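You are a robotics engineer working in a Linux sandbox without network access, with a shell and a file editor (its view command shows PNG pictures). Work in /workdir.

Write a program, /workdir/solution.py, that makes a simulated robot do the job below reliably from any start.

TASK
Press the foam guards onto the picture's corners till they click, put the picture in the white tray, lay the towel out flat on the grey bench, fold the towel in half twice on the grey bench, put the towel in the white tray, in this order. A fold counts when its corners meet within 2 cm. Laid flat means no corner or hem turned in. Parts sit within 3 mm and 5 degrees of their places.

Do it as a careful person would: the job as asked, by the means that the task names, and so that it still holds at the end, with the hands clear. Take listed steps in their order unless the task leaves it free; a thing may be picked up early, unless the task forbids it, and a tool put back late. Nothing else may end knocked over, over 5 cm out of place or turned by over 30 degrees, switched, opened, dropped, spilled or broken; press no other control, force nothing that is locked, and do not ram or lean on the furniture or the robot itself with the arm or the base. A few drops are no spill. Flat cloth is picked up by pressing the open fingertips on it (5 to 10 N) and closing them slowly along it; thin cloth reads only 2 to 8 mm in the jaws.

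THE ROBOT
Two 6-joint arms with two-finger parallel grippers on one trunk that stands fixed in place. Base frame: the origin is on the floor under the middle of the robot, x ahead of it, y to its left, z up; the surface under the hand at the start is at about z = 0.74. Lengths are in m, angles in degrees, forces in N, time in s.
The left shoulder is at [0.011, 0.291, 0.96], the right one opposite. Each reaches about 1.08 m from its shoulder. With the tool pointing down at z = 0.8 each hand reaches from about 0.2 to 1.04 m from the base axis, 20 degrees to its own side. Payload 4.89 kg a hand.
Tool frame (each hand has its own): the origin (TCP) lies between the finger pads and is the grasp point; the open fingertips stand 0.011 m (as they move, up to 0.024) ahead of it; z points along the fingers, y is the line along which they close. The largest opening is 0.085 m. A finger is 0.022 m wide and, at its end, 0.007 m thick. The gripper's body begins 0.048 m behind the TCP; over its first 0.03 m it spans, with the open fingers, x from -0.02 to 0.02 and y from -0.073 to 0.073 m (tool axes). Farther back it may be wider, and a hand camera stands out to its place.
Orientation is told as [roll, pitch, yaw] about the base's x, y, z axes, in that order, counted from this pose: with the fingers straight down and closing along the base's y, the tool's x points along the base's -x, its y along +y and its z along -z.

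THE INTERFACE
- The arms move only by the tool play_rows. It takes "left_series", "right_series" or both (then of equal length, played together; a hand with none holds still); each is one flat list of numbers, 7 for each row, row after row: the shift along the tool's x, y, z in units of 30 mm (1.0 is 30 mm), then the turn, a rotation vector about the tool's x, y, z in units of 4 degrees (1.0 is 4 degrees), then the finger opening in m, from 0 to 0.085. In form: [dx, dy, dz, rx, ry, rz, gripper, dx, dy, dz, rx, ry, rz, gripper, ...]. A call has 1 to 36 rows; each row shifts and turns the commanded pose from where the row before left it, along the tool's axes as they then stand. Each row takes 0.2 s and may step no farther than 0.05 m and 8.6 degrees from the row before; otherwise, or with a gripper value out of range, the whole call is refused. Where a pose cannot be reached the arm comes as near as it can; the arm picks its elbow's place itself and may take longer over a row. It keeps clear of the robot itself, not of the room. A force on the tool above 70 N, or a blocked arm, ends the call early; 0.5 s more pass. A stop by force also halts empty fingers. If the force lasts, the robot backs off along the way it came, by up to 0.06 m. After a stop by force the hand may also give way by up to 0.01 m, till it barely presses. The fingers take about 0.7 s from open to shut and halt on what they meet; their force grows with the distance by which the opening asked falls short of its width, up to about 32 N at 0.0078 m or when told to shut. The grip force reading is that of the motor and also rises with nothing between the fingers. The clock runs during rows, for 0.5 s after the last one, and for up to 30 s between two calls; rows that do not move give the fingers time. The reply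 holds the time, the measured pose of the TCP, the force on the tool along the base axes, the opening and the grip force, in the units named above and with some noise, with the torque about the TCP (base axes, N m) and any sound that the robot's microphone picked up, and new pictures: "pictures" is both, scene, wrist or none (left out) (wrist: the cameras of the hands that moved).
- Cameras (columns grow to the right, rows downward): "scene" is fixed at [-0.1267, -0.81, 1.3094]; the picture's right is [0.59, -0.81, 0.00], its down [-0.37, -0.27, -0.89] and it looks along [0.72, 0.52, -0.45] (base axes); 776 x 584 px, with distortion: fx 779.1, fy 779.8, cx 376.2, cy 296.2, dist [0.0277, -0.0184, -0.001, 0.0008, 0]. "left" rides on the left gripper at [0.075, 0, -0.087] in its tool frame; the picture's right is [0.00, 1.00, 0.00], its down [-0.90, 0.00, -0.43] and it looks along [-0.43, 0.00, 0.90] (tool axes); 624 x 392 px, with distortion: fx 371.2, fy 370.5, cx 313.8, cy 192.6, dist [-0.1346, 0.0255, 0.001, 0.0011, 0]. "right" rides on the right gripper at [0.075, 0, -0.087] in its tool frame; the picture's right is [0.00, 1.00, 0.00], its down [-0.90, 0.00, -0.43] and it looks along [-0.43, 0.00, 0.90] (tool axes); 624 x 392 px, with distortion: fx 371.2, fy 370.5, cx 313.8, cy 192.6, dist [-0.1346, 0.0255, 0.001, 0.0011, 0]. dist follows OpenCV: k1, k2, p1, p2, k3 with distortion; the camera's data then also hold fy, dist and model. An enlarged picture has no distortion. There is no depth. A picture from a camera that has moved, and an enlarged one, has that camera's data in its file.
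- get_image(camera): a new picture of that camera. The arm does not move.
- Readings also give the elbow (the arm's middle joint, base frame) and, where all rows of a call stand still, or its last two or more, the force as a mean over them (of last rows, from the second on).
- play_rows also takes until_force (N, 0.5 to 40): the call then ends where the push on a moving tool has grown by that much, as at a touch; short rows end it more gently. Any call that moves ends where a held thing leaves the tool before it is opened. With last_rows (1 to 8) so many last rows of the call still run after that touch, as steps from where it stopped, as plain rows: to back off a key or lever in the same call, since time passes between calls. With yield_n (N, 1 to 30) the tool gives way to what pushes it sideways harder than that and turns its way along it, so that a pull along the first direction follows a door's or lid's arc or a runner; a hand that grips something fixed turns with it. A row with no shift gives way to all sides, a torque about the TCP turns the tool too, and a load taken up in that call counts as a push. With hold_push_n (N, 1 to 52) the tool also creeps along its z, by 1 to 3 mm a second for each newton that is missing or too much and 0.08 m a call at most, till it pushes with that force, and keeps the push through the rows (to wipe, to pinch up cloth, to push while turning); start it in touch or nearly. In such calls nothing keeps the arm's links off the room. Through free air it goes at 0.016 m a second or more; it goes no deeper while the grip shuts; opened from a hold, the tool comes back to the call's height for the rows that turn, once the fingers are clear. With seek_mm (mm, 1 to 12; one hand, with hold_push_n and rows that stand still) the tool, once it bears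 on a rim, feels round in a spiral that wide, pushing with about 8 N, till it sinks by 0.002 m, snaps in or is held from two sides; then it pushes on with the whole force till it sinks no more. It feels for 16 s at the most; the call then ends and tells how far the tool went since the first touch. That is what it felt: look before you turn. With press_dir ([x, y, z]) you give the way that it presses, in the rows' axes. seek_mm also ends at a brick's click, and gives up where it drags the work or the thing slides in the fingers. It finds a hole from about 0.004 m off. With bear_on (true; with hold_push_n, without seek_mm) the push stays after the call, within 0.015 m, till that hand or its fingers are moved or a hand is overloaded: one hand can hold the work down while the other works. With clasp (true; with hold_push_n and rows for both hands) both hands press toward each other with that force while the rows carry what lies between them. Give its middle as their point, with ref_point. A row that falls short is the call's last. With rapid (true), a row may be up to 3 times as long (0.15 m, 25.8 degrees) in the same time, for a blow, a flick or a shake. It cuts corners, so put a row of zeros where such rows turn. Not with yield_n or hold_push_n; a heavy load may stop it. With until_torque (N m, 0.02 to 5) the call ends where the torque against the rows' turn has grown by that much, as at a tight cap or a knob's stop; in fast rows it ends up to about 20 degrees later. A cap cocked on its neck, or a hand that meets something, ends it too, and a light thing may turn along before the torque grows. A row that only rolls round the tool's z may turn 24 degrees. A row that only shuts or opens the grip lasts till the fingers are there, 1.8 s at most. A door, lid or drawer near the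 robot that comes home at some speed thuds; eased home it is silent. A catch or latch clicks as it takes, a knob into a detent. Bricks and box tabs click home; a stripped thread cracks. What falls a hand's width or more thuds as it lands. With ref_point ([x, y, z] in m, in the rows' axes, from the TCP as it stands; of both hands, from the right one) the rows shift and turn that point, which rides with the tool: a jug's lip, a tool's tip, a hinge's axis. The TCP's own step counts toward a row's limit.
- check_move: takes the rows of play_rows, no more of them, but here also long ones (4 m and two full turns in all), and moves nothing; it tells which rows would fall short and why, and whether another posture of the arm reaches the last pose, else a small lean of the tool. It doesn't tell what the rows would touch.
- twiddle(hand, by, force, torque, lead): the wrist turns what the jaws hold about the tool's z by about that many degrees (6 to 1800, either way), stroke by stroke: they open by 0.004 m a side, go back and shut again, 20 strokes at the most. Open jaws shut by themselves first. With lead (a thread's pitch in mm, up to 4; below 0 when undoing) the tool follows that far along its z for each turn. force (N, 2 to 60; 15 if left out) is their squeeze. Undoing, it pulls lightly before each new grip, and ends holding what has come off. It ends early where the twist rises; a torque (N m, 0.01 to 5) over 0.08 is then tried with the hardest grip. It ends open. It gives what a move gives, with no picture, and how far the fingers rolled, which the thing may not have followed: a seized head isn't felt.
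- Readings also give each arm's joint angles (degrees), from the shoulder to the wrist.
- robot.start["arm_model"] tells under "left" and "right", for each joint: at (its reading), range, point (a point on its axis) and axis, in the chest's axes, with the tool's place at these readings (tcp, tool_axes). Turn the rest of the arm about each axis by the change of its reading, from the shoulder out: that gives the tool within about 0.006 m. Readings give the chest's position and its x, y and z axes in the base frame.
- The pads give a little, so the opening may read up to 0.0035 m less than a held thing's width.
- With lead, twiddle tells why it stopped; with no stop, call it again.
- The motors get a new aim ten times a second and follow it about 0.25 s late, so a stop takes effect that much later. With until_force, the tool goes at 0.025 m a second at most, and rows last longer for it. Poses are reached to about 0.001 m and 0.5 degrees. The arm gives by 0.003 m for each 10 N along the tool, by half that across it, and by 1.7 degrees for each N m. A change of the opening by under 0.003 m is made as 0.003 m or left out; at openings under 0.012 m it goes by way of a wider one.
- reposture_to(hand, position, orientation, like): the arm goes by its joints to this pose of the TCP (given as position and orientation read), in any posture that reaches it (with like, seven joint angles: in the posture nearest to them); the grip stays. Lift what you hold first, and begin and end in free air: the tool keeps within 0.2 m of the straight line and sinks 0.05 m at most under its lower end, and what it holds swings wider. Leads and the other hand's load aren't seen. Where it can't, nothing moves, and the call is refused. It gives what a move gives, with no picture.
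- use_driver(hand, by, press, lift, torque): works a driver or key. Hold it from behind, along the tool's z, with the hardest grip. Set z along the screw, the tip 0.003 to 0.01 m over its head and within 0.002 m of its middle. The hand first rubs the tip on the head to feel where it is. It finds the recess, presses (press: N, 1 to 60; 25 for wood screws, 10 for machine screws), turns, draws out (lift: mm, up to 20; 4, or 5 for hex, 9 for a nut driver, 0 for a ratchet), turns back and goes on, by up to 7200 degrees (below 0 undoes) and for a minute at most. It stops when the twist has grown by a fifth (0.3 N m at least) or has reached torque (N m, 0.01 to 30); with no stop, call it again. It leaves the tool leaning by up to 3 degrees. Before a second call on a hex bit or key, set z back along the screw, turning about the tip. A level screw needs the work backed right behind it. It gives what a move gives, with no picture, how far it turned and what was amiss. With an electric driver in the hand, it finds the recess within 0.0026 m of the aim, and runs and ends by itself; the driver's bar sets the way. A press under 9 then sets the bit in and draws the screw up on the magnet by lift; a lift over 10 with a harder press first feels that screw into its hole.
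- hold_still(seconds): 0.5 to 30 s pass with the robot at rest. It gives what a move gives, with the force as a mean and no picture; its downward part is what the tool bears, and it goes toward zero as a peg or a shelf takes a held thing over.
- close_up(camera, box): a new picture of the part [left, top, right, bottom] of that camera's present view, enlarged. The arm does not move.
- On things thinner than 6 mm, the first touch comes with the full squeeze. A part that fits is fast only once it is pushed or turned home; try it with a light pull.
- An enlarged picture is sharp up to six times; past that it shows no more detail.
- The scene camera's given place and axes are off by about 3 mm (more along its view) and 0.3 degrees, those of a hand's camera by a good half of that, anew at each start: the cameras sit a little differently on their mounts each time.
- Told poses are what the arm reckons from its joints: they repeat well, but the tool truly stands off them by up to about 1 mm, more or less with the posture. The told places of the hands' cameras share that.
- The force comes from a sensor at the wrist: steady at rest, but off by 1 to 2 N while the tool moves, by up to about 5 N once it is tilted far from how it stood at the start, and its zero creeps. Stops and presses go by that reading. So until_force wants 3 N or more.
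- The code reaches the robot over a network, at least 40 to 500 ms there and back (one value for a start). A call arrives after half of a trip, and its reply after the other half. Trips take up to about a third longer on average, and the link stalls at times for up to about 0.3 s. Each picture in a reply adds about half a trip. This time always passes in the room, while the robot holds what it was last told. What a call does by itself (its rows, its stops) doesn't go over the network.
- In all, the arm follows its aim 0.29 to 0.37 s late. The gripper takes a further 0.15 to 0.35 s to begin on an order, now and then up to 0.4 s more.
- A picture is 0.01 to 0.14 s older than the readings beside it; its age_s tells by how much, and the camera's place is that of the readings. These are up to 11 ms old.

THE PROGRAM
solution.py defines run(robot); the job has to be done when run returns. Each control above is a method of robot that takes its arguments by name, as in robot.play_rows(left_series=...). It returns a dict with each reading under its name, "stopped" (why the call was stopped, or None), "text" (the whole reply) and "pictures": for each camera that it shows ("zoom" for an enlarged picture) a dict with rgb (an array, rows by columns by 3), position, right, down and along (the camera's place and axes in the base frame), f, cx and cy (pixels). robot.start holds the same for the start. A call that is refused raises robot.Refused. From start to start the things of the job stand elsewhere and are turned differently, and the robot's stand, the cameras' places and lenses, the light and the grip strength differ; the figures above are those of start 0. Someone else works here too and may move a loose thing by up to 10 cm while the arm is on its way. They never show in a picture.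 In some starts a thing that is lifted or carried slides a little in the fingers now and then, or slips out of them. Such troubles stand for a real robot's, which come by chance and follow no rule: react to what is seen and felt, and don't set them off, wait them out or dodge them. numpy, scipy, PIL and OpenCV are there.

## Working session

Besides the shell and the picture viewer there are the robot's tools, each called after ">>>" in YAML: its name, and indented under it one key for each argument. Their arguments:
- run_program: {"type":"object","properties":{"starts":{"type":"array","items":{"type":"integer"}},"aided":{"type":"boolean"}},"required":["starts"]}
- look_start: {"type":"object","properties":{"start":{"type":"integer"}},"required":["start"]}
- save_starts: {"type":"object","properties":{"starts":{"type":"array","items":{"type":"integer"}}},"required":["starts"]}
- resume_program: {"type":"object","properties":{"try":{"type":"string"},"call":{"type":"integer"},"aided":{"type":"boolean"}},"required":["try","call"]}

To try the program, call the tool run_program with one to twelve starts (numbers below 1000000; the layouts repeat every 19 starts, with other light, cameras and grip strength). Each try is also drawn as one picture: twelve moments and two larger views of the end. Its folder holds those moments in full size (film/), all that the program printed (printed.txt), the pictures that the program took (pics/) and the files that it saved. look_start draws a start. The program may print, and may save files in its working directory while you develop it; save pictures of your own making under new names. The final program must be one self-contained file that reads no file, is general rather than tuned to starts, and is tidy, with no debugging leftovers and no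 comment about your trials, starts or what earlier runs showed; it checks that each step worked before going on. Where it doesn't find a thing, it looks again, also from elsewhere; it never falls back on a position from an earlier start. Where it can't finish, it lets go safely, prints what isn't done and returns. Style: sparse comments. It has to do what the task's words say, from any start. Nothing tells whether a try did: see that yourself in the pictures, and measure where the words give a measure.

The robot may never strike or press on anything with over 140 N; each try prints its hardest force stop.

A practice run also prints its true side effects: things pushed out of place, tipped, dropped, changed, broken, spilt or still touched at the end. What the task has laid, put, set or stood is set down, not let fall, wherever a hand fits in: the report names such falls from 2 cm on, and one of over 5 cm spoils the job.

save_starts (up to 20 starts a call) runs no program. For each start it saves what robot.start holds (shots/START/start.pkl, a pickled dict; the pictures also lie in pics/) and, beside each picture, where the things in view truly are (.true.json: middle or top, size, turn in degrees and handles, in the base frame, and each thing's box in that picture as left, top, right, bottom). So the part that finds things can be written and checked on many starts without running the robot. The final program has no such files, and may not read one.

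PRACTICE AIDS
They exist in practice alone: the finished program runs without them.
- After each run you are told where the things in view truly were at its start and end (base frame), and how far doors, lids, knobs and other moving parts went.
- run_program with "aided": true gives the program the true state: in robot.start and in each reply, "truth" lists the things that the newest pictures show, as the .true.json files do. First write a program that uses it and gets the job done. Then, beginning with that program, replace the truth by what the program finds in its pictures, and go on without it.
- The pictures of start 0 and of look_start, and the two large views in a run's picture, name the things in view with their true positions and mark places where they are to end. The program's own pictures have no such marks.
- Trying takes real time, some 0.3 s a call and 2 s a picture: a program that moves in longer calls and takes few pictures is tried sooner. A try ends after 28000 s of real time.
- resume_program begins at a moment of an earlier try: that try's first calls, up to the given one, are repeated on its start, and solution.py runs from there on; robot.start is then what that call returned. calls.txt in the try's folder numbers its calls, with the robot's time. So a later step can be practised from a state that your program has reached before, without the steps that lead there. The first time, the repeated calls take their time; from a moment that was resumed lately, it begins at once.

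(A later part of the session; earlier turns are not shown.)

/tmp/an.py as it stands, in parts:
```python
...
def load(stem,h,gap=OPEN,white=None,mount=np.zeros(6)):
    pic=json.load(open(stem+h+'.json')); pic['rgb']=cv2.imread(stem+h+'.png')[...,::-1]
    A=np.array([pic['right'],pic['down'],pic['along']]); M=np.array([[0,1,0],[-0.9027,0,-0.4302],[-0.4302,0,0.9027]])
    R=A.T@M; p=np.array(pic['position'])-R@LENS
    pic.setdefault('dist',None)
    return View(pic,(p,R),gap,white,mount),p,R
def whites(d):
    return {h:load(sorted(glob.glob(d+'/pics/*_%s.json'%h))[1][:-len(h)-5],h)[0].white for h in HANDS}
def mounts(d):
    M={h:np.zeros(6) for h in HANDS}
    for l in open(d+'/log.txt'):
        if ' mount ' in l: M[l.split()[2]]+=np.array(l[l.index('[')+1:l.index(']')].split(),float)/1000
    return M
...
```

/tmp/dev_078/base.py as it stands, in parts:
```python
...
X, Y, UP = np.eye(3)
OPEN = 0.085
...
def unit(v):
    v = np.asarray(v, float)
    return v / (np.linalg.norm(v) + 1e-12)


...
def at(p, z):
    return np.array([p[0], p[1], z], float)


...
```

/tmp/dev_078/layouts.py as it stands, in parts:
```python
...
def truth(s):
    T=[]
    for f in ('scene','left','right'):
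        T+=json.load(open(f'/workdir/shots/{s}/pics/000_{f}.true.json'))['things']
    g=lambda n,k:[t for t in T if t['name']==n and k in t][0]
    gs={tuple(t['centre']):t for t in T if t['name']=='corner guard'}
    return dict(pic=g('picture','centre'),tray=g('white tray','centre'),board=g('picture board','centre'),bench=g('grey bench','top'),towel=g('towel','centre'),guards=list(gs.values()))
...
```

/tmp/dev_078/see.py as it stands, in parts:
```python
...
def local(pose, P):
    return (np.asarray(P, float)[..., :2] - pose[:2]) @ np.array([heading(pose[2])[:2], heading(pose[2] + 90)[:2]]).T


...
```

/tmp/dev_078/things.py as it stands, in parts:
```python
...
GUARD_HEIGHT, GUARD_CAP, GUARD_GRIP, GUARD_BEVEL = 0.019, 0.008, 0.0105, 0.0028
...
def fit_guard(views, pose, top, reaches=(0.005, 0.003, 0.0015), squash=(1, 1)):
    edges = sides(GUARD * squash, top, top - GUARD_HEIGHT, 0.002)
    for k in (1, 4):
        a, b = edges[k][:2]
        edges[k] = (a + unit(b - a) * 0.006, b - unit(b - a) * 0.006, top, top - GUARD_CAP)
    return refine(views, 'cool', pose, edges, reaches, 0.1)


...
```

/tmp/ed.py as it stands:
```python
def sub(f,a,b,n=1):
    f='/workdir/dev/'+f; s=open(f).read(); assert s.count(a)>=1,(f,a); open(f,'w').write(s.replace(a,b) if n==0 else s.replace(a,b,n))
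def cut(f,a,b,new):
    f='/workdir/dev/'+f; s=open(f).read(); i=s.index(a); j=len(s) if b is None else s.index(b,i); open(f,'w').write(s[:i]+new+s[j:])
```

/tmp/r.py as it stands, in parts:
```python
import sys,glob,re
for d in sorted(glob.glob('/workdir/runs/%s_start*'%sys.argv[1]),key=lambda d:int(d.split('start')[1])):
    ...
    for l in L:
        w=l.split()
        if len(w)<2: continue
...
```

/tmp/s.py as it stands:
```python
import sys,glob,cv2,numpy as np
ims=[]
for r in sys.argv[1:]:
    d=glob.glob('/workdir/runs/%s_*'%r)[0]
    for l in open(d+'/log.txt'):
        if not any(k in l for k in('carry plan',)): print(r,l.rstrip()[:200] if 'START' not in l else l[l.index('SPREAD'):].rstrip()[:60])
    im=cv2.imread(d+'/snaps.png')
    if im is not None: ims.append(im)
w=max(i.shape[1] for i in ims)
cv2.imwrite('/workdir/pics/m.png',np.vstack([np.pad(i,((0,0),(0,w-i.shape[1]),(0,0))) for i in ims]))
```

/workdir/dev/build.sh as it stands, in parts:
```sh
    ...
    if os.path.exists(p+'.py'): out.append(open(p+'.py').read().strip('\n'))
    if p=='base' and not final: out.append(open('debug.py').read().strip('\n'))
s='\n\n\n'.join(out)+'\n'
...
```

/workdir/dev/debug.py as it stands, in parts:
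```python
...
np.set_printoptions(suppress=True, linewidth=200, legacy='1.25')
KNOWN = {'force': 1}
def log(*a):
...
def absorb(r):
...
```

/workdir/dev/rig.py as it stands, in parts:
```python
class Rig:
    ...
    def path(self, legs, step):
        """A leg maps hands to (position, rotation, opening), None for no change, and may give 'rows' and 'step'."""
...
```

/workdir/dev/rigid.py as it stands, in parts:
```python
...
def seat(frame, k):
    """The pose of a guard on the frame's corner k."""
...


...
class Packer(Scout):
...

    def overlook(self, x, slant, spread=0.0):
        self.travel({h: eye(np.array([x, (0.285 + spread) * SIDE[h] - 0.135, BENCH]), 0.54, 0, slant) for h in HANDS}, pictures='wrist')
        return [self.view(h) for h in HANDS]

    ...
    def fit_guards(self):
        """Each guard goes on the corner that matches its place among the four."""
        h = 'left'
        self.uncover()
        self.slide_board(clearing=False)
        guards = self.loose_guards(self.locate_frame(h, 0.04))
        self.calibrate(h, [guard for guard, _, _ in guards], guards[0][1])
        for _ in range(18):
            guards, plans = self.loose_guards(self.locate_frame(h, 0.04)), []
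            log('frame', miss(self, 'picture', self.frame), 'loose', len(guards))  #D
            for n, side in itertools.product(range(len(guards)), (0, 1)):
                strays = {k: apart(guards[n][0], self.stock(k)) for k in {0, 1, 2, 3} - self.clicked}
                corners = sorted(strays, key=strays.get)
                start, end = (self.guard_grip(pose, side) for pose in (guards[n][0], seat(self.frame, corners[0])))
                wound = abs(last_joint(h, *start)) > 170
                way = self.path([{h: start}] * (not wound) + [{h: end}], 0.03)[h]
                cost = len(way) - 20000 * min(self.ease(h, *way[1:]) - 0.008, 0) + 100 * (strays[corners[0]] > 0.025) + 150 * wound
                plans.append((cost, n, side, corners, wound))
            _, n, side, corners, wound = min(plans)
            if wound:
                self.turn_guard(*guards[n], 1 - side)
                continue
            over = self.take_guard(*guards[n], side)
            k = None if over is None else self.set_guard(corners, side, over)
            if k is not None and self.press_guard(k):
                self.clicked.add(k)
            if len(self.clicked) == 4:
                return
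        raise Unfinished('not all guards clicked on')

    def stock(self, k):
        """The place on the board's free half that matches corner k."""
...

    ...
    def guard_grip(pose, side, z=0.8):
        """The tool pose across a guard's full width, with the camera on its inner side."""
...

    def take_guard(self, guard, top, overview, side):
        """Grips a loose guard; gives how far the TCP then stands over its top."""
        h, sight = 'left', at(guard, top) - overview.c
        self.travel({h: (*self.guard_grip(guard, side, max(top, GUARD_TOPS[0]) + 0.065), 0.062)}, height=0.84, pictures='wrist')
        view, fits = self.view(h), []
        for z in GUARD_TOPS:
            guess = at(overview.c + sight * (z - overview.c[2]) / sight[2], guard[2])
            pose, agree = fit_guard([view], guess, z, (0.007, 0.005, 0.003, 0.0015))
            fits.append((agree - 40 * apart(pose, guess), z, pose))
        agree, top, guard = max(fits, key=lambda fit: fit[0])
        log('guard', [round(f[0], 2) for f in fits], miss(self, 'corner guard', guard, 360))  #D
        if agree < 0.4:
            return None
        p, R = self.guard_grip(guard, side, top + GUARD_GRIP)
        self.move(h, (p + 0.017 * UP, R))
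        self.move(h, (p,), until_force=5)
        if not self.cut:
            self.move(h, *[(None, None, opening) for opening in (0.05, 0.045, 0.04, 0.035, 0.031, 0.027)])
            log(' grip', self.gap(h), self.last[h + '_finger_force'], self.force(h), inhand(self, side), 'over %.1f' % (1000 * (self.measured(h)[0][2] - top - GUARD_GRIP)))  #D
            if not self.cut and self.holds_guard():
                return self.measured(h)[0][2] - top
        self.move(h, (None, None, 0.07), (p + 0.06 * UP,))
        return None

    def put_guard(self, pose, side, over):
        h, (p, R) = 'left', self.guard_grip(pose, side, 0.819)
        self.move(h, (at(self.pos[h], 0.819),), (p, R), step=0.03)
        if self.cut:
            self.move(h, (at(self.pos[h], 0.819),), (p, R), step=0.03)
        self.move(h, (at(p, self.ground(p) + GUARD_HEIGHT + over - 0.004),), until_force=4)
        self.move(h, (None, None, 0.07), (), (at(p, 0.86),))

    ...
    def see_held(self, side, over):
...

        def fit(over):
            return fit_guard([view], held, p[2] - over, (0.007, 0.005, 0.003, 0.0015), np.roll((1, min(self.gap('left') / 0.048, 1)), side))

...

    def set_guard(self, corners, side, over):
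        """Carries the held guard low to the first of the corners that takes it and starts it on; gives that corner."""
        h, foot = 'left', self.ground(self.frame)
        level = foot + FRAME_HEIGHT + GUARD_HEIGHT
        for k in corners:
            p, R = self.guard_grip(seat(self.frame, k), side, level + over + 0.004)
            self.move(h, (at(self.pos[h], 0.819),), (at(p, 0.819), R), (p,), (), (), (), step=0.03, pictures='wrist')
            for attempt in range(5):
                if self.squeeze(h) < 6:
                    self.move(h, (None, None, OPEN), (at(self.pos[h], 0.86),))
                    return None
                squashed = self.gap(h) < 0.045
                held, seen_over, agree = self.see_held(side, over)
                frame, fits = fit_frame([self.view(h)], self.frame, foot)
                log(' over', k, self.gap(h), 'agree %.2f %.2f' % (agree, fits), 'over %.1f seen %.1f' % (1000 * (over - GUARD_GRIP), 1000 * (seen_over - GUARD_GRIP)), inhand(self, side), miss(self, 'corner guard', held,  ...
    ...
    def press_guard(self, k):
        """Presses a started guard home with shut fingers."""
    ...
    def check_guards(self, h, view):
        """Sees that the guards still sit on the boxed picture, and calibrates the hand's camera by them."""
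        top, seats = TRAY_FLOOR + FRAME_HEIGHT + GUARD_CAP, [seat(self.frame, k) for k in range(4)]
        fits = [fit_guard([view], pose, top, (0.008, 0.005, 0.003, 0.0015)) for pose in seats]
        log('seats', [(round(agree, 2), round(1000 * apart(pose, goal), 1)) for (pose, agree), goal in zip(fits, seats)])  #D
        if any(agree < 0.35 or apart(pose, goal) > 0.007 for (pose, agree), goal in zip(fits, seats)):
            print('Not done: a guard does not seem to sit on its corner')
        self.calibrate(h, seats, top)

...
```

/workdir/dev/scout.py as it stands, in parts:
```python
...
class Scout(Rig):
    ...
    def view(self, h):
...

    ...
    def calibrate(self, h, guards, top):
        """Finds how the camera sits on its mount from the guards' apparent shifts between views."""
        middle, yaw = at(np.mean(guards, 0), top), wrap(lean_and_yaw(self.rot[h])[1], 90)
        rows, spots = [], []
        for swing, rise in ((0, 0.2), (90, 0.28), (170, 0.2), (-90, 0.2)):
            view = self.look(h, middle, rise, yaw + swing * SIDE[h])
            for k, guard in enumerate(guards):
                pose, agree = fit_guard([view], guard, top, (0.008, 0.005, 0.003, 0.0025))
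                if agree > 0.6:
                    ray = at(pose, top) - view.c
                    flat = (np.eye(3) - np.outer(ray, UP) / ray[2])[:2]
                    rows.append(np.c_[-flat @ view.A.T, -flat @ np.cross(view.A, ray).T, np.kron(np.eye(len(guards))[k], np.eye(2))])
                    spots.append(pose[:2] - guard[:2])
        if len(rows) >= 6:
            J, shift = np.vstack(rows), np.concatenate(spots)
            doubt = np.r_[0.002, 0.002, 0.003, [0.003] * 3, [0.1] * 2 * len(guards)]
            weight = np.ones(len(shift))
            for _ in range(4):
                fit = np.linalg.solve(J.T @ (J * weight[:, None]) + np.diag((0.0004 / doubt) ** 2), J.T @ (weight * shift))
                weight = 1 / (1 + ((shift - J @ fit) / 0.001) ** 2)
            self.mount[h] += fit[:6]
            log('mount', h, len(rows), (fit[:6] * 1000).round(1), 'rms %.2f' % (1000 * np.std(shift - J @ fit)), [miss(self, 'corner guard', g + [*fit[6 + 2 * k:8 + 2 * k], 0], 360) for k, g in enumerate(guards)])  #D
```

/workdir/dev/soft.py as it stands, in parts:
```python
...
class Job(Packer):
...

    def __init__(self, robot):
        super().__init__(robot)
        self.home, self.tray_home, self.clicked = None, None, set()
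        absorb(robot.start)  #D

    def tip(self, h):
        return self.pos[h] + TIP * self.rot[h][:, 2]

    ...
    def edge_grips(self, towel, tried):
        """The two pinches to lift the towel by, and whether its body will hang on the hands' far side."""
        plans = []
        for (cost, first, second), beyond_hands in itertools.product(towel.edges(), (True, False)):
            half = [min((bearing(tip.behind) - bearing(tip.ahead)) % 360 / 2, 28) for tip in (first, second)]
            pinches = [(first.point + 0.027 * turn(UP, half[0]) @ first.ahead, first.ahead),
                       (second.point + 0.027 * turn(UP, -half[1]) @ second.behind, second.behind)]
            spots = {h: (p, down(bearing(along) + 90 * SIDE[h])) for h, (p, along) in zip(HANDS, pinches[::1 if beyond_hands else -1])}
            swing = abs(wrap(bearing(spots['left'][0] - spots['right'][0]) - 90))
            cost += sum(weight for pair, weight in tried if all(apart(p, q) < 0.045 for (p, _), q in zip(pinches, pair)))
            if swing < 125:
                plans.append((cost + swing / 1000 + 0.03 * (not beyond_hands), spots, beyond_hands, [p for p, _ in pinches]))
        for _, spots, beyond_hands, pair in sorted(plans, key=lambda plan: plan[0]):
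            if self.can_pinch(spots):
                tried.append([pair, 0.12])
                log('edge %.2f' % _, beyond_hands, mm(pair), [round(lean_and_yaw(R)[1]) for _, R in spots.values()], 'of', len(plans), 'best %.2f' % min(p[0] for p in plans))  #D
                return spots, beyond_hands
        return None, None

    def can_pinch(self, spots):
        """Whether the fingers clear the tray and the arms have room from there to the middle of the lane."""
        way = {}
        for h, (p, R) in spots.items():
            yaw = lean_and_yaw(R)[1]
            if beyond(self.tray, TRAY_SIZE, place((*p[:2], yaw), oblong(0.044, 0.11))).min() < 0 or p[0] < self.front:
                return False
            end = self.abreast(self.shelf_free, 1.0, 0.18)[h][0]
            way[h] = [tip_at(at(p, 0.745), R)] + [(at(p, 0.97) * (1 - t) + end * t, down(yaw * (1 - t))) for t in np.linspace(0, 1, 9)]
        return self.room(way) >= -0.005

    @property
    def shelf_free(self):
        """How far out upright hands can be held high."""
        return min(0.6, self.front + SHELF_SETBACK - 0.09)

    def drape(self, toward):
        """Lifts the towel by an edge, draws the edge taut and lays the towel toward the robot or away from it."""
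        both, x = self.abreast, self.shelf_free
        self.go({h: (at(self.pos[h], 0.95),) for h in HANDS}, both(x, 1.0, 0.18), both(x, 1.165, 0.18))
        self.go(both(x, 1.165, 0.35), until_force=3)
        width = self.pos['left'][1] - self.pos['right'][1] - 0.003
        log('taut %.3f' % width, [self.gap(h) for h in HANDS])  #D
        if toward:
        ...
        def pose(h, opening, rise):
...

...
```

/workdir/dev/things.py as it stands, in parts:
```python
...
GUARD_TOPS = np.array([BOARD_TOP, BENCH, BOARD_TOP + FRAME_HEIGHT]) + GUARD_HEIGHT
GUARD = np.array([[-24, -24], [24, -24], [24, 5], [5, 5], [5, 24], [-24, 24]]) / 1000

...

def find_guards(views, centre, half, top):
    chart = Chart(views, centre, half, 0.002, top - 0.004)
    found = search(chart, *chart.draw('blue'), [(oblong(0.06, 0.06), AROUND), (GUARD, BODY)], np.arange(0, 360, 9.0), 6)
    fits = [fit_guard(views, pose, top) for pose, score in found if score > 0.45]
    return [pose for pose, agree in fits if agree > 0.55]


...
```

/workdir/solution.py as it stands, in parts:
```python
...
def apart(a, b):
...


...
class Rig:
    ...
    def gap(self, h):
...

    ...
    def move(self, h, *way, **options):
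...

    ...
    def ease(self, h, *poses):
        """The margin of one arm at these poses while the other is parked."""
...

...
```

```bash
cd /workdir && cat > /tmp/g4.py <<'E'
exec(open('/tmp/an.py').read())
import pickle
D=pickle.load(open('/tmp/gs.pkl','rb'))
def depth(view,pose,top,slide=True):
    zs=top+np.arange(-0.015,0.0151,0.0015); sight=at(pose,top)-view.c
    ag=np.array([fit_guard([view],at(view.c+sight*(z-view.c[2])/sight[2],pose[2]) if slide else pose,z,(0.007,0.005,0.003,0.0015))[1] for z in zs])
    return np.average(zs,weights=np.maximum(ag-ag.max()+0.15,0))-top
for d,E in D:
    W=whites(d); M=mounts(d); M['left'][2]=0; a=[]; c=[]
    for e in E[:4]:
        if e['kind']=='over' or e['g'][4]>3: continue
        v,p,R=load(e['stem'],'left',e['gap'],W['left'],M['left']); g=e['g']
        a.append(round(-1000*depth(v,g[:3],g[3]),1))
    S=sorted(f[:-8] for f in glob.glob(d+'/pics/*left.png') if f[:-8]<E[0]['stem'])
    T=[json.loads(l) for l in open(d+'/truth.jsonl')]; tm=[float(l.split()[0]) for l in open(d+'/log.txt') if ' mount left' in l or ' frame ' in l][0]
    G=[(*x['centre'][:2],x['yaw']) for x in min(T,key=lambda e:abs(e['t']-tm+3))['truth'] if x['name']=='corner guard']
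    for s in S:
        v,p,R=load(s,'left',OPEN,W['left'],M['left'])
        if abs(v.c[2]-0.973)<0.004:
            c.append(round(float(np.median([-1000*depth(v,np.array(g),0.773) for g in G])),1))
    print(d[-11:],'pre',a,'cal',c,'diff %.1f'%(np.median(c)-np.mean(a)))
E
python3 /tmp/g4.py 2>&1 | grep -v Warn
```

```text
078_start57 pre [4.2, 4.5] cal [7.1, 8.2, 7.6] diff 3.2
078_start58 pre [1.1, 1.1, 1.1] cal [3.6, 3.6, 2.4] diff 2.5
078_start59 pre [0.8, 0.4, 0.5, 0.0] cal [3.8, 6.4, 4.4] diff 4.0
078_start60 pre [1.6, 1.5] cal [4.3, 3.4, 3.7] diff 2.2
078_start61 pre [4.2, 4.2, 4.2] cal [7.1, 9.5, 8.5] diff 4.3
078_start62 pre [4.3, 4.2, 4.5] cal [6.8, 8.8, 8.2] diff 3.9
078_start63 pre [1.0, 2.0] cal [4.1, 2.5, 4.1] diff 2.6
078_start64 pre [1.1, 1.3, 0.9] cal [3.3, 3.9, 4.2] diff 2.8
078_start65 pre [2.7, 2.6] cal [6.9, 6.3, 6.0] diff 3.6
078_start67 pre [2.6, 2.2] cal [3.2, 3.6, 3.6] diff 1.2
078_start68 pre [2.7, 3.5] cal [5.2, 8.2, 6.9] diff 3.8
078_start69 pre [-0.0, -0.2, -0.0, -0.0] cal [1.8, 2.3, 3.2] diff 2.3
080_start66 pre [1.9, 2.1] cal [6.4, 5.2, 4.0] diff 3.2
080_start70 pre [2.4, 2.6] cal [5.5, 5.6, 5.7] diff 3.1
080_start71 pre [3.5, 3.7] cal [5.8, 6.2, 7.3] diff 2.6
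080_start72 pre [4.2, 5.2] cal [8.0, 6.9, 7.7] diff 3.0
080_start73 pre [1.0, 1.4] cal [3.6, 2.9, 2.7] diff 1.7
080_start74 pre [5.2, 5.5] cal [7.9, 8.2, 8.4] diff 2.8
080_start75 pre [3.7, 3.9] cal [8.0, 7.8, 6.9] diff 4.0
080_start76 pre [4.2, 4.2] cal [7.3, 8.3, 7.3] diff 3.1
080_start78 pre [5.2, 5.2] cal [8.2, 8.5, 9.0] diff 3.3
080_start83 pre [6.1, 6.1] cal [8.9, 8.8, 7.0] diff 2.7
080_start87 pre [4.0, 4.0] cal [6.8, 7.8, 8.1] diff 3.8
080_start88 pre [1.2, 1.0, 1.5] cal [5.9, 5.4, 4.3] diff 4.2
```

```bash
cd /workdir && cp -r dev /tmp/dev_080 && cat > /tmp/p1.py <<'E'
exec(open('/tmp/ed.py').read())
sub('things.py','''def find_guards(''','''def seeming_top(view, pose, top, squash=(1, 1)):
    """The height near top at which a guard's size fits the picture, and how well it fits."""
    tops = top + np.arange(-0.012, 0.0121, 0.0015)
    agrees = np.array([fit_guard([view], pose, z, CLOSE_UP, squash)[1] for z in tops])
    return np.average(tops, weights=np.maximum(agrees - agrees.max() + 0.15, 0)), agrees.max()


def find_guards(''')
sub('things.py','''GUARD = np.array''','''CLOSE_UP = (0.007, 0.005, 0.003, 0.0015)
GUARD = np.array''')
sub('rigid.py','fit_guard([view], guess, z, (0.007, 0.005, 0.003, 0.0015))','fit_guard([view], guess, z, CLOSE_UP)')
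sub('rigid.py','fit_guard([view], pose, top, (0.008, 0.005, 0.003, 0.0015))','fit_guard([view], pose, top, CLOSE_UP)')
sub('rigid.py','''            return None
        p, R = self.guard_grip(guard, side, top + GUARD_GRIP)
''','''            return None
        self.depth_errors.append(top - seeming_top(view, guard, top - GUARD_BEVEL)[0])
        log(' depth %.1f' % (1000 * self.depth_errors[-1]))  #D
        p, R = self.guard_grip(guard, side, top + GUARD_GRIP)
''')
cut('rigid.py','''
        def fit(over):''','''    def set_guard''','''        squash, error = np.roll((1, min(self.gap('left') / 0.048, 1)), side), np.median(self.depth_errors)
        top, agree = seeming_top(view, held, p[2] - over - error, squash)
        return fit_guard([view], held, top + error - GUARD_BEVEL / 2, CLOSE_UP, squash)[0], p[2] - top - error, agree

''')
sub('rigid.py','''                strays = {k: apart(guards[n][0], self.stock(k)) for k in {0, 1, 2, 3} - self.clicked}
''','''                strays = {k: apart(guards[n][0], self.stock(k)) * (apart(guards[n][0], seat(self.frame, k)) > 0.035) for k in {0, 1, 2, 3} - self.clicked}
''')
sub('rigid.py','''                cost = len(way) - 20000 * min(self.ease(h, *way[1:]) - 0.008, 0) + 100 * (strays[corners[0]] > 0.025) + 150 * wound
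                plans.append((cost, n, side, corners, wound))
            _, n, side, corners, wound = min(plans)
''','''                cost = len(way) - 20000 * min(self.ease(h, *way[1:]) - 0.008, 0) + 100 * (strays[corners[0]] > 0.025) + 150 * wound
                plans.append((strays[corners[0]] > 0, cost, n, side, corners, wound))
            *_, n, side, corners, wound = min(plans)
''')
sub('rigid.py','"""Each guard goes on the corner that matches its place among the four."""','"""Each guard goes on the corner that matches its place among the four; one left perched on a corner comes first."""')
sub('rigid.py','''            if k is not None and self.press_guard(k):
                self.clicked.add(k)
''','''            if k is not None:
                (self.clicked if self.press_guard(k) else self.perched).add(k)
''')
sub('rigid.py','''        h, (p, R) = 'left', self.guard_grip(pose, side, 0.819)
        self.move(h, (at(self.pos[h], 0.819),), (p, R), step=0.03)
        if self.cut:
            self.move(h, (at(self.pos[h], 0.819),), (p, R), step=0.03)
''','''        h, (p, R) = 'left', self.guard_grip(pose, side, self.carry_height)
        for _ in range(2):
            self.move(h, (at(self.pos[h], p[2]),), (p, R), step=0.03)
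            if not self.cut:
                break
''')
sub('rigid.py','''    def put_guard(''','''    @property
    def carry_height(self):
        return 0.83 if self.perched - self.clicked else 0.819

    def put_guard(''')
sub('rigid.py','(at(self.pos[h], 0.819),), (at(p, 0.819), R), (p,)','(at(self.pos[h], self.carry_height),), (at(p, self.carry_height), R), (p,)')
sub('soft.py','''        self.home, self.tray_home, self.clicked = None, None, set()
''','')
sub('soft.py','''    def __init__(self, robot):
        super().__init__(robot)
        absorb(robot.start)  #D

''','')
sub('rigid.py','''    def overlook(''','''    def __init__(self, robot):
        super().__init__(robot)
        self.home, self.tray_home = None, None
        self.clicked, self.perched, self.depth_errors = set(), set(), []
        absorb(robot.start)  #D

    def overlook(''')
sub('scout.py','np.r_[0.002, 0.002, 0.003, [0.003] * 3','np.r_[0.002, 0.002, 0.0003, [0.003] * 3')
sub('debug.py',"KNOWN = {'force': 1}","KNOWN = {}")
E
python3 /tmp/p1.py && dev/build.sh && grep -n "def see_held" -A9 solution.py
```

```text
1680 /workdir/solution.py
1029:    def see_held(self, side, over):
1030-        """The pose of the held guard, which the grip may squash, how far the TCP stands over its top, and how well the picture agrees."""
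1031-        view, (p, R) = self.view('left'), self.measured('left')
1032-        held = at(p + 0.007 * R[:, 0], lean_and_yaw(R)[1] - 180 - 90 * side)
1033-        squash, error = np.roll((1, min(self.gap('left') / 0.048, 1)), side), np.median(self.depth_errors)
1034-        top, agree = seeming_top(view, held, p[2] - over - error, squash)
1035-        return fit_guard([view], held, top + error - GUARD_BEVEL / 2, CLOSE_UP, squash)[0], p[2] - top - error, agree
1036-
1037-    def set_guard(self, corners, side, over):
1038-        """Carries the held guard low to the first of the corners that takes it and starts it on; gives that corner."""
```

```bash
cd /workdir && for s in 71 72; do echo == $s; grep -n "FOLD\|BOXED\|seen spread\|scoop\|in tray\|carry plan" runs/080_start$s/log.txt | cut -c1-200 | tail -22; done; python3 /tmp/r.py 080 | cut -c1-260
```

```text
== 71
57: 388.7 scoop [(0.0112, 0.7435), (0.0075, 0.7443)]
58: 403.0 FOLD2 SPREAD 14 [[-1, 3], [1, 14], [7, 2]] seen [4, -5] open 0.26 top 0.773
59: 403.0   seen spread 17
61: 433.2 UNFOLDED [[0, 0], [-116, -149], [-117, -182], [-111, -190]] open 0.31 top 0.787
75: 598.8 scoop [(0.0068, 0.7415), (0.0064, 0.7414)]
76: 612.5 FOLD1 [6, 6] [-4, 11] seen [[0, 5], [-1, 9]]
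77: 625.1 scoop [(0.0108, 0.7431), (0.0075, 0.744)]
78: 639.7 FOLD2 SPREAD 20 [[5, 7], [8, 18], [10, 5]] seen [5, -1] open 0.27 top 0.776
79: 639.7   seen spread 15
80: 644.3 carry plan [0. 0. 0.]
81: 657.8 scoop [(0.0112, 0.7473), (0.012, 0.7453)]
82: 683.8 BOXED SPREAD 105 [[-97, 5], [-103, 10], [-105, -3]] c [10, 44] [[-3.0, 0.0, 7.0], [0.0, -0.0, 0.0]] open 0.23 top 0.804
83: 685.6 in tray area 0.0246 out -40 [-16, -31]
100: 901.1 scoop [(0.0064, 0.7424), (0.0072, 0.7418)]
101: 914.2 FOLD1 [4, 4] [-2, 8] seen [[0, 5], [2, 8]]
102: 926.2 scoop [(0.0092, 0.7433), (0.0081, 0.7446)]
103: 940.3 FOLD2 SPREAD 13 [[3, 5], [1, 12], [3, -1]] seen [1, 2] open 0.27 top 0.775
104: 940.3   seen spread 3
105: 945.0 carry plan [0. 0. 0.]
106: 957.8 scoop [(0.0116, 0.7465), (0.012, 0.7464)]
107: 984.1 BOXED SPREAD 24 [[10, 17], [4, 24], [0, 17]] c [-95, 36] [[-2.0, -1.0, 8.0], [0.0, -0.0, 0.0]] open 0.23 top 0.805
108: 986.0 in tray area 0.0242 out -35 [-14, 5]
== 72
79: 589.9 scoop [(0.0064, 0.7419), (0.0067, 0.7431)]
80: 601.9 FOLD1 [1, -1] [0, 7] seen [[3, 2], [-10, 4]]
81: 613.6 scoop [(0.0109, 0.7437), (0.0112, 0.7436)]
82: 626.5 FOLD2 SPREAD 25 [[1, 0], [-3, 0], [9, -22]] seen [8, -27] open 0.26 top 0.772
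83: 626.5   seen spread 31
85: 654.6 UNFOLDED [[0, 0], [-7, -220], [-9, -291], [2, -288]] open 0.45 top 0.775
115:1002.9 scoop [(0.0077, 0.7424), (0.0077, 0.7422)]
116:1014.9 FOLD1 [-4, -3] [3, 10] seen [[-8, -29], [-4, 6]]
140:1286.2 scoop [(0.0067, 0.7418), (0.0072, 0.7417)]
141:1298.0 FOLD1 [0, 4] [-9, 12] seen [[-4, 3], [-13, -4]]
142:1308.5 scoop [(0.008, 0.7433), (0.0072, 0.7439)]
143:1321.5 FOLD2 SPREAD 21 [[0, 5], [-9, 9], [6, -6]] seen [5, -9] open 0.27 top 0.771
144:1321.5   seen spread 15
145:1325.7 carry plan [0.03  0.035 0.   ]
149:1352.0 scoop [(0.0112, 0.7464), (0.0136, 0.7454)]
150:1374.7 BOXED SPREAD 22 [[1, 13], [-13, 18], [-6, 2]] c [-92, 35] [[-1.0, -0.0, 4.0], [-2.0, 0.0, -1.0]] open 0.24 top 0.800
154:1388.9 in tray area 0.0242 out -39 [-9, -15]
66 (9) g4 m2  L1 F1[-2,-4][-1,6] F2=8/6 U L5 F1[5,2][-6,12] F2=15/15 BOX=16 t 787.9 
70 (13) g4 m2  L2 F1[-5,-4][2,3] F2=14/10 U L8 F1[-5,-4][0,8] F2=8/8 BOX=14 t 950.1 
71 (14) g4 m2  L1 F1[-1,2][-3,10] F2=14/17 U L3 F1[6,6][-4,11] F2=20/15 BOX=105 L3 F1[4,4][-2,8] F2=13/3 BOX=24 t 1019.8 
72 (15) g4 m2  L5 F1[1,-1][0,7] F2=25/31 U L7 F1[-4,-3][3,10] L6 F1[0,4][-9,12] F2=21/15 BOX=22 t 1419.6 
73 (16) g4 m2  L1 F1[0,-1][-3,12] F2=16/20 U L5 F1[-2,-3][6,10] F2=18/7 BOX=13 t 809.7 
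74 (17) g5 m2  L3 F1[0,2][-4,6] F2=10/8 U L3 F1[-10,2][-11,13] L1 F1[-2,2][-2,11] F2=13/12 BOX=14 t 922.0 
75 (18) g4 m2  L3 F1[0,2][1,8] F2=7/6 U L4 F1[-1,-4][2,7] F2=21/19 U L13 F1[-3,0][-6,10] F2=11/10 BOX=9 t 1575.2 
76 (0) g4 m2  L2 F1[0,-1][-2,8] F2=12/6 U L4 F1[-10,-10][-3,16] L8 F1[0,4][-2,10] F2=15/17 BOX=13 t 1194.7 
78 (2) g4 m2  L2 F1[-1,-1][0,7] F2=18/19 U L7 F1[-3,1][-6,14] L1 F1[4,2][-4,9] F2=15/21 U L4 F1[1,1][2,8] F2=13/9 BOX=8 t 1312.7 
83 (7) g4 m1  FAIL  pressing the guards on Traceback (most t 412.5 Not done: pressing the guards on, and what follows it (not all guards clicked on)
87 (11) g4 m2  L2 F1[4,3][-2,10] F2=11/15 U L3 F1[3,4][-1,13] F2=18/23 U L3 F1[2,2][1,10] F2=7/5 BOX=8 t 1062.1 
88 (12) g4 m2  L3 F1[5,1][-2,14] F2=11/17 U L5 F1[4,-3][1,14] F2=15/17 BOX=14 t 896.1 
```

```bash
cd /workdir && cat > /tmp/b1.py <<'E'
exec(open('/tmp/an.py').read())
for d in sorted(sum((glob.glob('/workdir/runs/%s_*'%r) for r in sys.argv[1:]),[])):
    if not os.path.exists(d+'/data.jsonl'): continue
    N=[json.loads(l) for l in open(d+'/data.jsonl')]; s=''
    for e in N:
        if e['tag']=='flat': I=e['ids']
        if e['tag']=='F2': F2=np.array(e['own'])[I]; out=np.array(e['outline'])
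        if e['tag']=='gripped':
            pose=np.array(e['pose']); C=np.array(e['own'])[I]; tip=np.array(e['tips'][0]); loc=lambda P:(local(pose,P)*1000).round().astype(int)
            t=loc(tip); s='%s d%d gap%.1f F2 %s edge %d | grip %s z%s'%(d[-11:],e['depth']*1000,e['gaps'][0]*1000,str((loc(F2)-t).tolist()).replace(' ',''),(loc(out[3])-t)[1],str((loc(C)-t).tolist()).replace(' ',''),str(((C[:,2]-0.74)*1000).round().astype(int).tolist()).replace(' ',''))
        if e['tag']=='over': s+=' g%.1f'%(e['gaps'][0]*1000)
        if e['tag']=='boxed':
            C=np.array(e['own'])[I]; g=np.array(e['goal']); q=(local(g,C)*1000).round().astype(int)
            print(s,'| box',str((q[1:]-q[0]).tolist()).replace(' ',''),'S%d'%(1000*max(apart(a,b) for a in C for b in C)))
E
python3 /tmp/b1.py 073 078 080
```

```text
Traceback (most recent call last):
  File "/tmp/b1.py", line 10, in <module>
    t=loc(tip); s='%s d%d gap%.1f F2 %s edge %d | grip %s z%s'%(d[-11:],e['depth']*1000,e['gaps'][0]*1000,str((loc(F2)-t).tolist()).replace(' ',''),(loc(out[3])-t)[1],str((loc(C)-t).tolist()).replace(' ',''),str(((C[:,2]-0.74)*1000).round().astype(int).tolist()).replace(' ',''))
                                                                        ~^^^^^^^^^
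KeyError: 'depth'
```

```bash
cd /workdir && sed -i "s/e\['depth'\]/e.get('depth',0)/" /tmp/b1.py && python3 /tmp/b1.py 073 078 080
```

```text
073_start22 d0 gap8.2 F2 [[-77,26],[-77,29],[-80,45],[-78,29]] edge 40 | grip [[-61,26],[-61,28],[-59,44],[-67,24]] z[3,8,15,41] g7.0 | box [[6,7],[-5,23],[-6,10]] S23
073_start22 d0 gap12.5 F2 [[-90,31],[-92,26],[-92,44],[-97,30]] edge 39 | grip [[-84,28],[-87,23],[-82,40],[-93,25]] z[3,8,6,30] g7.4 | box [[-2,0],[7,19],[-15,3]] S27
073_start22 d0 gap7.4 F2 [[-101,19],[-101,21],[-93,32],[-96,16]] edge 27 | grip [[-98,19],[-95,23],[-87,31],[-92,15]] z[4,12,23,33] g6.6 | box [[18,53],[25,69],[20,55]] S73
073_start28 d0 gap8.8 F2 [[-91,41],[-89,41],[-92,41],[-93,28]] edge 40 | grip [[-70,41],[-71,42],[-82,41],[-88,25]] z[4,10,15,23] g8.0 | box [[9,8],[-8,1],[-12,-13]] S29
073_start28 d0 gap7.2 F2 [[-107,21],[-109,22],[-109,32],[-113,18]] edge 29 | grip [[-105,20],[-106,22],[-106,32],[-110,17]] z[3,9,21,32] g6.4 | box [[-55,11],[-53,27],[-60,10]] S60
073_start28 d0 gap8.4 F2 [[-91,36],[-93,35],[-93,40],[-93,27]] edge 40 | grip [[-70,33],[-80,35],[-85,40],[-90,24]] z[3,10,19,28] g8.0 | box [[-18,8],[-29,12],[-34,-5]] S34
073_start33 d0 gap7.6 F2 [[-94,30],[-96,30],[-95,39],[-93,32]] edge 39 | grip [[-92,29],[-94,30],[-92,39],[-90,31]] z[3,9,17,26] g7.3 | box [[8,60],[6,71],[9,66]] S72
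073_start33 d0 gap8.4 F2 [[-90,36],[-90,36],[-94,40],[-94,32]] edge 38 | grip [[-82,34],[-82,36],[-89,39],[-90,28]] z[9,16,21,33] g7.6 | box [[4,11],[1,19],[-8,9]] S18
073_start33 d0 gap12.4 F2 [[-108,35],[-108,33],[-112,38],[-107,24]] edge 39 | grip [[-102,34],[-102,32],[-105,38],[-102,24]] z[3,9,14,22] g9.2 | box [[-1,2],[4,19],[0,4]] S18
073_start38 d0 gap7.7 F2 [[-76,20],[-81,20],[-77,31],[-78,19]] edge 30 | grip [[-74,21],[-76,23],[-70,32],[-73,18]] z[3,10,26,35] g6.6 | box [[-4,30],[-6,36],[-8,24]] S36
073_start38 d0 gap7.7 F2 [[-119,14],[-116,17],[-116,30],[-113,15]] edge 29 | grip [[-116,16],[-113,19],[-110,32],[-109,17]] z[3,8,13,21] g6.6 | box [[17,20],[2,31],[-13,20]] S30
073_start40 d0 gap16.6 F2 [[-96,27],[-98,23],[-94,30],[-94,9]] edge 30 | grip [[-90,31],[-93,27],[-88,32],[-92,12]] z[4,9,14,21] g16.6 | box [[-3,3],[-17,1],[-20,-19]] S27
073_start40 d0 gap7.8 F2 [[-94,27],[-92,26],[-97,18],[-93,15]] edge 27 | grip [[-88,31],[-85,29],[-91,22],[-88,19]] z[5,14,16,23] g7.0 | box [[50,54],[32,37],[35,34]] S74
073_start42 d0 gap8.6 F2 [[-83,26],[-79,27],[-78,29],[-77,13]] edge 28 | grip [[-78,26],[-69,29],[-76,29],[-76,11]] z[5,13,19,30] g7.0 | box [[50,56],[28,55],[28,39]] S74
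073_start42 d0 gap8.6 F2 [[-118,18],[-114,24],[-114,35],[-98,39]] edge 39 | grip [[-113,17],[-108,25],[-108,35],[-92,38]] z[3,9,20,27] g7.0 | box [[20,61],[17,73],[29,75]] S80
073_start42 d0 gap9.0 F2 [[-95,26],[-96,25],[-95,30],[-86,17]] edge 29 | grip [[-91,23],[-92,23],[-89,27],[-83,14]] z[7,13,21,24] g7.0 | box [[-1,7],[-3,11],[4,-5]] S16
073_start45 d0 gap8.0 F2 [[-98,17],[-99,17],[-93,28],[-93,20]] edge 27 | grip [[-97,17],[-96,18],[-89,29],[-88,20]] z[4,9,18,29] g6.5 | box [[2,52],[5,69],[6,61]] S69
073_start45 d0 gap7.7 F2 [[-81,10],[-77,13],[-79,28],[-72,22]] edge 26 | grip [[-80,10],[-75,14],[-75,29],[-68,21]] z[3,8,13,29] g6.0 | box [[12,18],[24,70],[34,66]] S74
073_start45 d0 gap7.7 F2 [[-109,26],[-109,25],[-112,35],[-110,27]] edge 36 | grip [[-104,27],[-104,25],[-106,36],[-106,27]] z[4,10,16,29] g6.8 | box [[9,10],[11,12],[8,-4]] S16
073_start46 d0 gap10.8 F2 [[-103,36],[-102,38],[-98,42],[-92,33]] edge 40 | grip [[-96,34],[-93,37],[-88,42],[-84,28]] z[3,11,17,36] g10.0 | box [[41,25],[9,34],[11,24]] S47
073_start46 d0 gap12.4 F2 [[-101,26],[-98,28],[-96,42],[-92,23]] edge 41 | grip [[-92,31],[-85,35],[-79,48],[-83,28]] z[3,8,9,21] g11.6 | box [[5,8],[-1,15],[-10,-7]] S23
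073_start49 d0 gap8.4 F2 [[-96,30],[-93,30],[-96,43],[-93,29]] edge 41 | grip [[-86,30],[-84,30],[-90,42],[-89,27]] z[3,9,12,23] g7.7 | box [[43,71],[28,80],[23,60]] S84
073_start49 d0 gap10.5 F2 [[-100,40],[-100,39],[-96,42],[-92,27]] edge 39 | grip [[-88,40],[-91,40],[-87,42],[-88,27]] z[9,15,22,26] g8.8 | box [[-4,3],[-5,10],[-1,-6]] S15
073_start54 d0 gap8.5 F2 [[-113,35],[-112,35],[-111,46],[-114,36]] edge 42 | grip [[-105,35],[-106,36],[-104,46],[-109,35]] z[4,10,17,30] g7.1 | box [[5,11],[5,24],[-4,10]] S24
073_start54 d0 gap9.2 F2 [[-116,32],[-114,35],[-113,32],[-111,28]] edge 28 | grip [[-109,31],[-104,35],[-105,33],[-107,24]] z[4,11,17,28] g7.6 | box [[7,13],[-9,17],[-31,3]] S39
073_start54 d0 gap8.0 F2 [[-78,32],[-77,37],[-77,43],[-70,31]] edge 37 | grip [[-71,32],[-65,37],[-67,42],[-61,32]] z[4,10,17,21] g7.1 | box [[4,14],[-3,17],[2,11]] S17
078_start58 d56 gap12.9 F2 [[-42,43],[-39,44],[-45,54],[-42,42]] edge 55 | grip [[-28,21],[-25,24],[-36,41],[-36,29]] z[3,7,42,47] g12.3 | box [[-2,3],[-5,12],[-8,2]] S13
078_start60 d55 gap12.2 F2 [[-43,49],[-43,49],[-40,53],[-37,43]] edge 52 | grip [[-29,22],[-33,27],[-29,31],[-30,17]] z[3,13,23,54] g11.9 | box [[-3,4],[-3,6],[-3,5]] S7
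078_start61 d49 gap12.9 F2 [[-46,48],[-49,45],[-46,52],[-47,40]] edge 48 | grip [[-34,19],[-38,26],[-38,32],[-42,21]] z[3,10,16,48] g12.9 | box [[2,1],[1,9],[-3,-4]] S13
078_start62 d48 gap14.4 F2 [[-48,45],[-50,46],[-47,46],[-48,37]] edge 45 | grip [[-35,23],[-38,31],[-39,33],[-43,25]] z[3,10,39,39] g13.2 | box [[-4,5],[-5,3],[-10,-8]] S14
078_start63 d56 gap14.5 F2 [[-45,51],[-43,50],[-44,54],[-45,39]] edge 54 | grip [[-33,23],[-36,24],[-34,33],[-39,11]] z[3,14,18,47] g13.2 | box [[4,5],[1,7],[-5,-7]] S15
078_start64 d56 gap10.1 F2 [[-45,42],[-56,41],[-52,52],[-36,35]] edge 55 | grip [[-35,12],[-49,25],[-49,37],[-33,19]] z[12,3,40,45] g8.7 | box [[-11,-2],[-22,17],[-12,4]] S28
078_start65 d51 gap14.0 F2 [[-45,44],[-42,45],[-40,51],[-37,39]] edge 49 | grip [[-30,27],[-32,27],[-31,30],[-28,16]] z[3,11,21,50] g12.4 | box [[1,2],[2,13],[-1,1]] S12
078_start67 d54 gap13.1 F2 [[-44,45],[-41,46],[-43,54],[-49,40]] edge 52 | grip [[-30,20],[-32,23],[-32,28],[-41,18]] z[3,12,15,53] g12.9 | box [[3,6],[2,14],[-11,-2]] S20
078_start68 d48 gap12.6 F2 [[-50,45],[-50,47],[-50,46],[-44,42]] edge 45 | grip [[-37,21],[-40,26],[-41,30],[-41,22]] z[3,12,22,44] g11.8 | box [[15,22],[11,26],[10,20]] S28
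080_start66 d55 gap13.9 F2 [[-45,46],[-40,49],[-43,51],[-40,37]] edge 52 | grip [[-27,31],[-29,30],[-34,32],[-35,10]] z[3,18,25,50] g12.7 | box [[1,7],[-1,8],[-7,-7]] S15
080_start70 d51 gap13.6 F2 [[-40,50],[-45,48],[-44,53],[-43,45]] edge 50 | grip [[-31,19],[-35,27],[-35,33],[-40,28]] z[3,12,19,44] g12.7 | box [[-6,2],[-11,3],[-14,-5]] S14
080_start71 d57 gap11.2 F2 [[-46,37],[-41,44],[-38,55],[-36,42]] edge 55 | grip [[-22,26],[-34,21],[-32,25],[-30,19]] z[10,9,15,52] g10.0 | box [[-97,5],[-102,10],[-105,-2]] S104
080_start71 d49 gap11.6 F2 [[-44,38],[-41,43],[-43,50],[-41,37]] edge 48 | grip [[-34,15],[-32,25],[-35,31],[-36,19]] z[16,12,18,51] g10.4 | box [[10,17],[4,24],[0,17]] S24
080_start72 d49 gap11.2 F2 [[-40,38],[-40,43],[-49,47],[-34,32]] edge 46 | grip [[-28,18],[-26,24],[-38,34],[-27,13]] z[10,14,25,43] g10.4 | box [[1,13],[-13,18],[-6,2]] S21
080_start73 d48 gap12.8 F2 [[-39,48],[-41,46],[-44,45],[-43,30]] edge 44 | grip [[-27,21],[-32,23],[-34,30],[-36,12]] z[3,12,18,53] g12.0 | box [[-5,-2],[-7,1],[-12,-6]] S13
080_start74 d58 gap12.3 F2 [[-43,46],[-46,48],[-45,54],[-44,41]] edge 55 | grip [[-30,23],[-37,27],[-37,31],[-38,15]] z[3,11,16,56] g12.0 | box [[-2,5],[-1,10],[-7,-3]] S14
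080_start75 d48 gap13.2 F2 [[-40,52],[-42,52],[-44,53],[-36,45]] edge 44 | grip [[-26,21],[-32,30],[-37,32],[-28,15]] z[3,14,25,56] g12.8 | box [[-3,9],[-6,7],[-6,1]] S9
080_start76 d53 gap13.2 F2 [[-43,45],[-43,50],[-42,52],[-34,39]] edge 52 | grip [[-33,27],[-34,29],[-34,30],[-27,11]] z[3,11,19,46] g12.5 | box [[0,8],[-2,7],[-1,-5]] S13
080_start78 d51 gap12.3 F2 [[-44,46],[-43,47],[-43,51],[-39,38]] edge 49 | grip [[-33,22],[-31,25],[-32,32],[-35,15]] z[3,16,20,51] g11.5 | box [[-1,0],[-4,7],[-5,-1]] S8
080_start87 d48 gap13.2 F2 [[-44,42],[-42,45],[-43,48],[-39,42]] edge 45 | grip [[-32,25],[-29,31],[-31,35],[-32,18]] z[3,9,39,52] g12.8 | box [[4,6],[2,8],[0,4]] S8
080_start88 d51 gap12.9 F2 [[-47,43],[-43,40],[-43,49],[-39,34]] edge 49 | grip [[-28,32],[-34,27],[-39,28],[-31,8]] z[3,28,43,48] g12.2 | box [[0,-1],[-1,11],[-3,-3]] S14
```

```bash
cd /workdir && cat > /tmp/b2.py <<'E'
exec(open('/tmp/an.py').read())
import pickle
rows=[]
for d in sorted(sum((glob.glob('/workdir/runs/%s_*'%r) for r in sys.argv[1:]),[])):
    if not os.path.exists(d+'/data.jsonl'): continue
    N=[json.loads(l) for l in open(d+'/data.jsonl')]; S={}
    for e in N:
        S[e['tag']]=e
        if e['tag']=='F2' and e['upper'] is not None:
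            I=S['flat']['ids']; C=np.array(e['own'])[I]; C1=np.array(S['F1left']['own'])[I]; C0=np.array(S['flat']['own'])[I]
            way=unit(np.array(e['near_left'])-e['near_right']); along=np.cross(way,UP); B=np.array([along,way]).T
            lo,up,U,O=map(np.array,(S['F1left']['lower'],S['F1left']['upper'],e['upper'],e['outline'][3]))
            stack=np.array([lo+0.003*way,up,U,U+((O-U)@way-0.001)*way])[[0,1,3,2]]
            r=dict(d=d,t=e['t'],C=C@B*1000,C1=C1@B*1000,C0=C0@B*1000,stack=stack@B*1000,O=O@B*1000,lo=lo@B*1000,up=up@B*1000,flat=np.array(S['flat']['corners'])[::-1]@B*1000,O1=np.array(S['F1left']['outline'])[3]@B*1000,
                   rlo=np.array(S['F1right']['lower'])@B*1000,rup=np.array(S['F1right']['upper'])@B*1000,U=U@B*1000)
            rows.append(r)
pickle.dump(rows,open('/tmp/f2.pkl','wb'))
def st(name,v): v=np.array(v); print(name,'mean',v.mean(0).round(1),'sd',v.std(0).round(1),'min',v.min(0).round(),'max',v.max(0).round())
print(len(rows))
for k in range(4): st('L%d est-true'%(k+1),[r['stack'][k]-r['C'][k] for r in rows])
for k in range(2): st('L%d move F1->F2'%(k+1),[r['C'][k]-r['C1'][k] for r in rows])
st('L1 move flat->F1',[r['C1'][0]-r['C0'][0] for r in rows])
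st('flat est err',[r['flat'][0]-r['C0'][0] for r in rows])
st('F1 lower err',[r['lo']-r['C1'][0] for r in rows]); st('F1 upper err',[r['up']-r['C1'][1] for r in rows])
st('F1 r lower err',[r['rlo']-r['C1'][3] for r in rows]); st('F1 r upper err',[r['rup']-r['C1'][2] for r in rows])
for k in range(1,4): st('L%d-L1 true'%(k+1),[r['C'][k]-r['C'][0] for r in rows])
st('L3-L4 true',[r['C'][2]-r['C'][3] for r in rows])
st('L3-L4 at F1',[r['C1'][2]-r['C1'][3] for r in rows])
st('O - max',[r['O']-np.array([r['C'][:,0].min(),r['C'][:,1].max()]) for r in rows])
E
python3 /tmp/b2.py 073 078 080
```

```text
65
L1 est-true mean [2.2 0.2] sd [3.6 3.5] min [-5. -9.] max [15.  7.]
L2 est-true mean [ 0.1 -0.3] sd [2.3 3.6] min [ -6. -14.] max [6. 5.]
L3 est-true mean [ 3.4 -2.2] sd [4.8 2.4] min [ -6. -11.] max [17.  7.]
L4 est-true mean [-0.5 -1.3] sd [1.8 4.8] min [-4. -9.] max [ 3. 20.]
L1 move F1->F2 mean [0.6 0.9] sd [1.4 2. ] min [-3. -4.] max [6. 5.]
L2 move F1->F2 mean [-0.2  1.6] sd [1.9 2. ] min [-9. -3.] max [6. 5.]
L1 move flat->F1 mean [-4.4 -0.5] sd [2.9 1.3] min [-10.  -3.] max [3. 3.]
flat est err mean [ 1.5 -1.5] sd [1.8 1.4] min [-2. -5.] max [6. 1.]
F1 lower err mean [ 2.7 -1.9] sd [3.1 2.4] min [ -3. -10.] max [12.  3.]
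F1 upper err mean [-0.1  1.3] sd [2.6 2.8] min [-15. -10.] max [3. 7.]
F1 r lower err mean [0.7 1.3] sd [2.9 3.5] min [-7. -3.] max [ 8. 21.]
F1 r upper err mean [-1.1 -1.6] sd [2.7 4. ] min [-10. -11.] max [ 5. 23.]
L2-L1 true mean [-0.1  0.9] sd [3.4 2.6] min [-12.  -5.] max [5. 7.]
L3-L1 true mean [0.1 7.2] sd [3.9 5.9] min [-13.  -9.] max [ 8. 20.]
L4-L1 true mean [ 3.9 -4.8] sd [5.4 7.1] min [ -7. -22.] max [19. 21.]
L3-L4 true mean [-3.9 12.1] sd [5.2 4.6] min [-21.  -4.] max [ 6. 26.]
L3-L4 at F1 mean [-1.7  8.8] sd [4.7 3.1] min [-19.   0.] max [ 6. 16.]
O - max mean [ 1.5 -1.6] sd [3.6 2.2] min [ -5. -10.] max [10.  3.]
```

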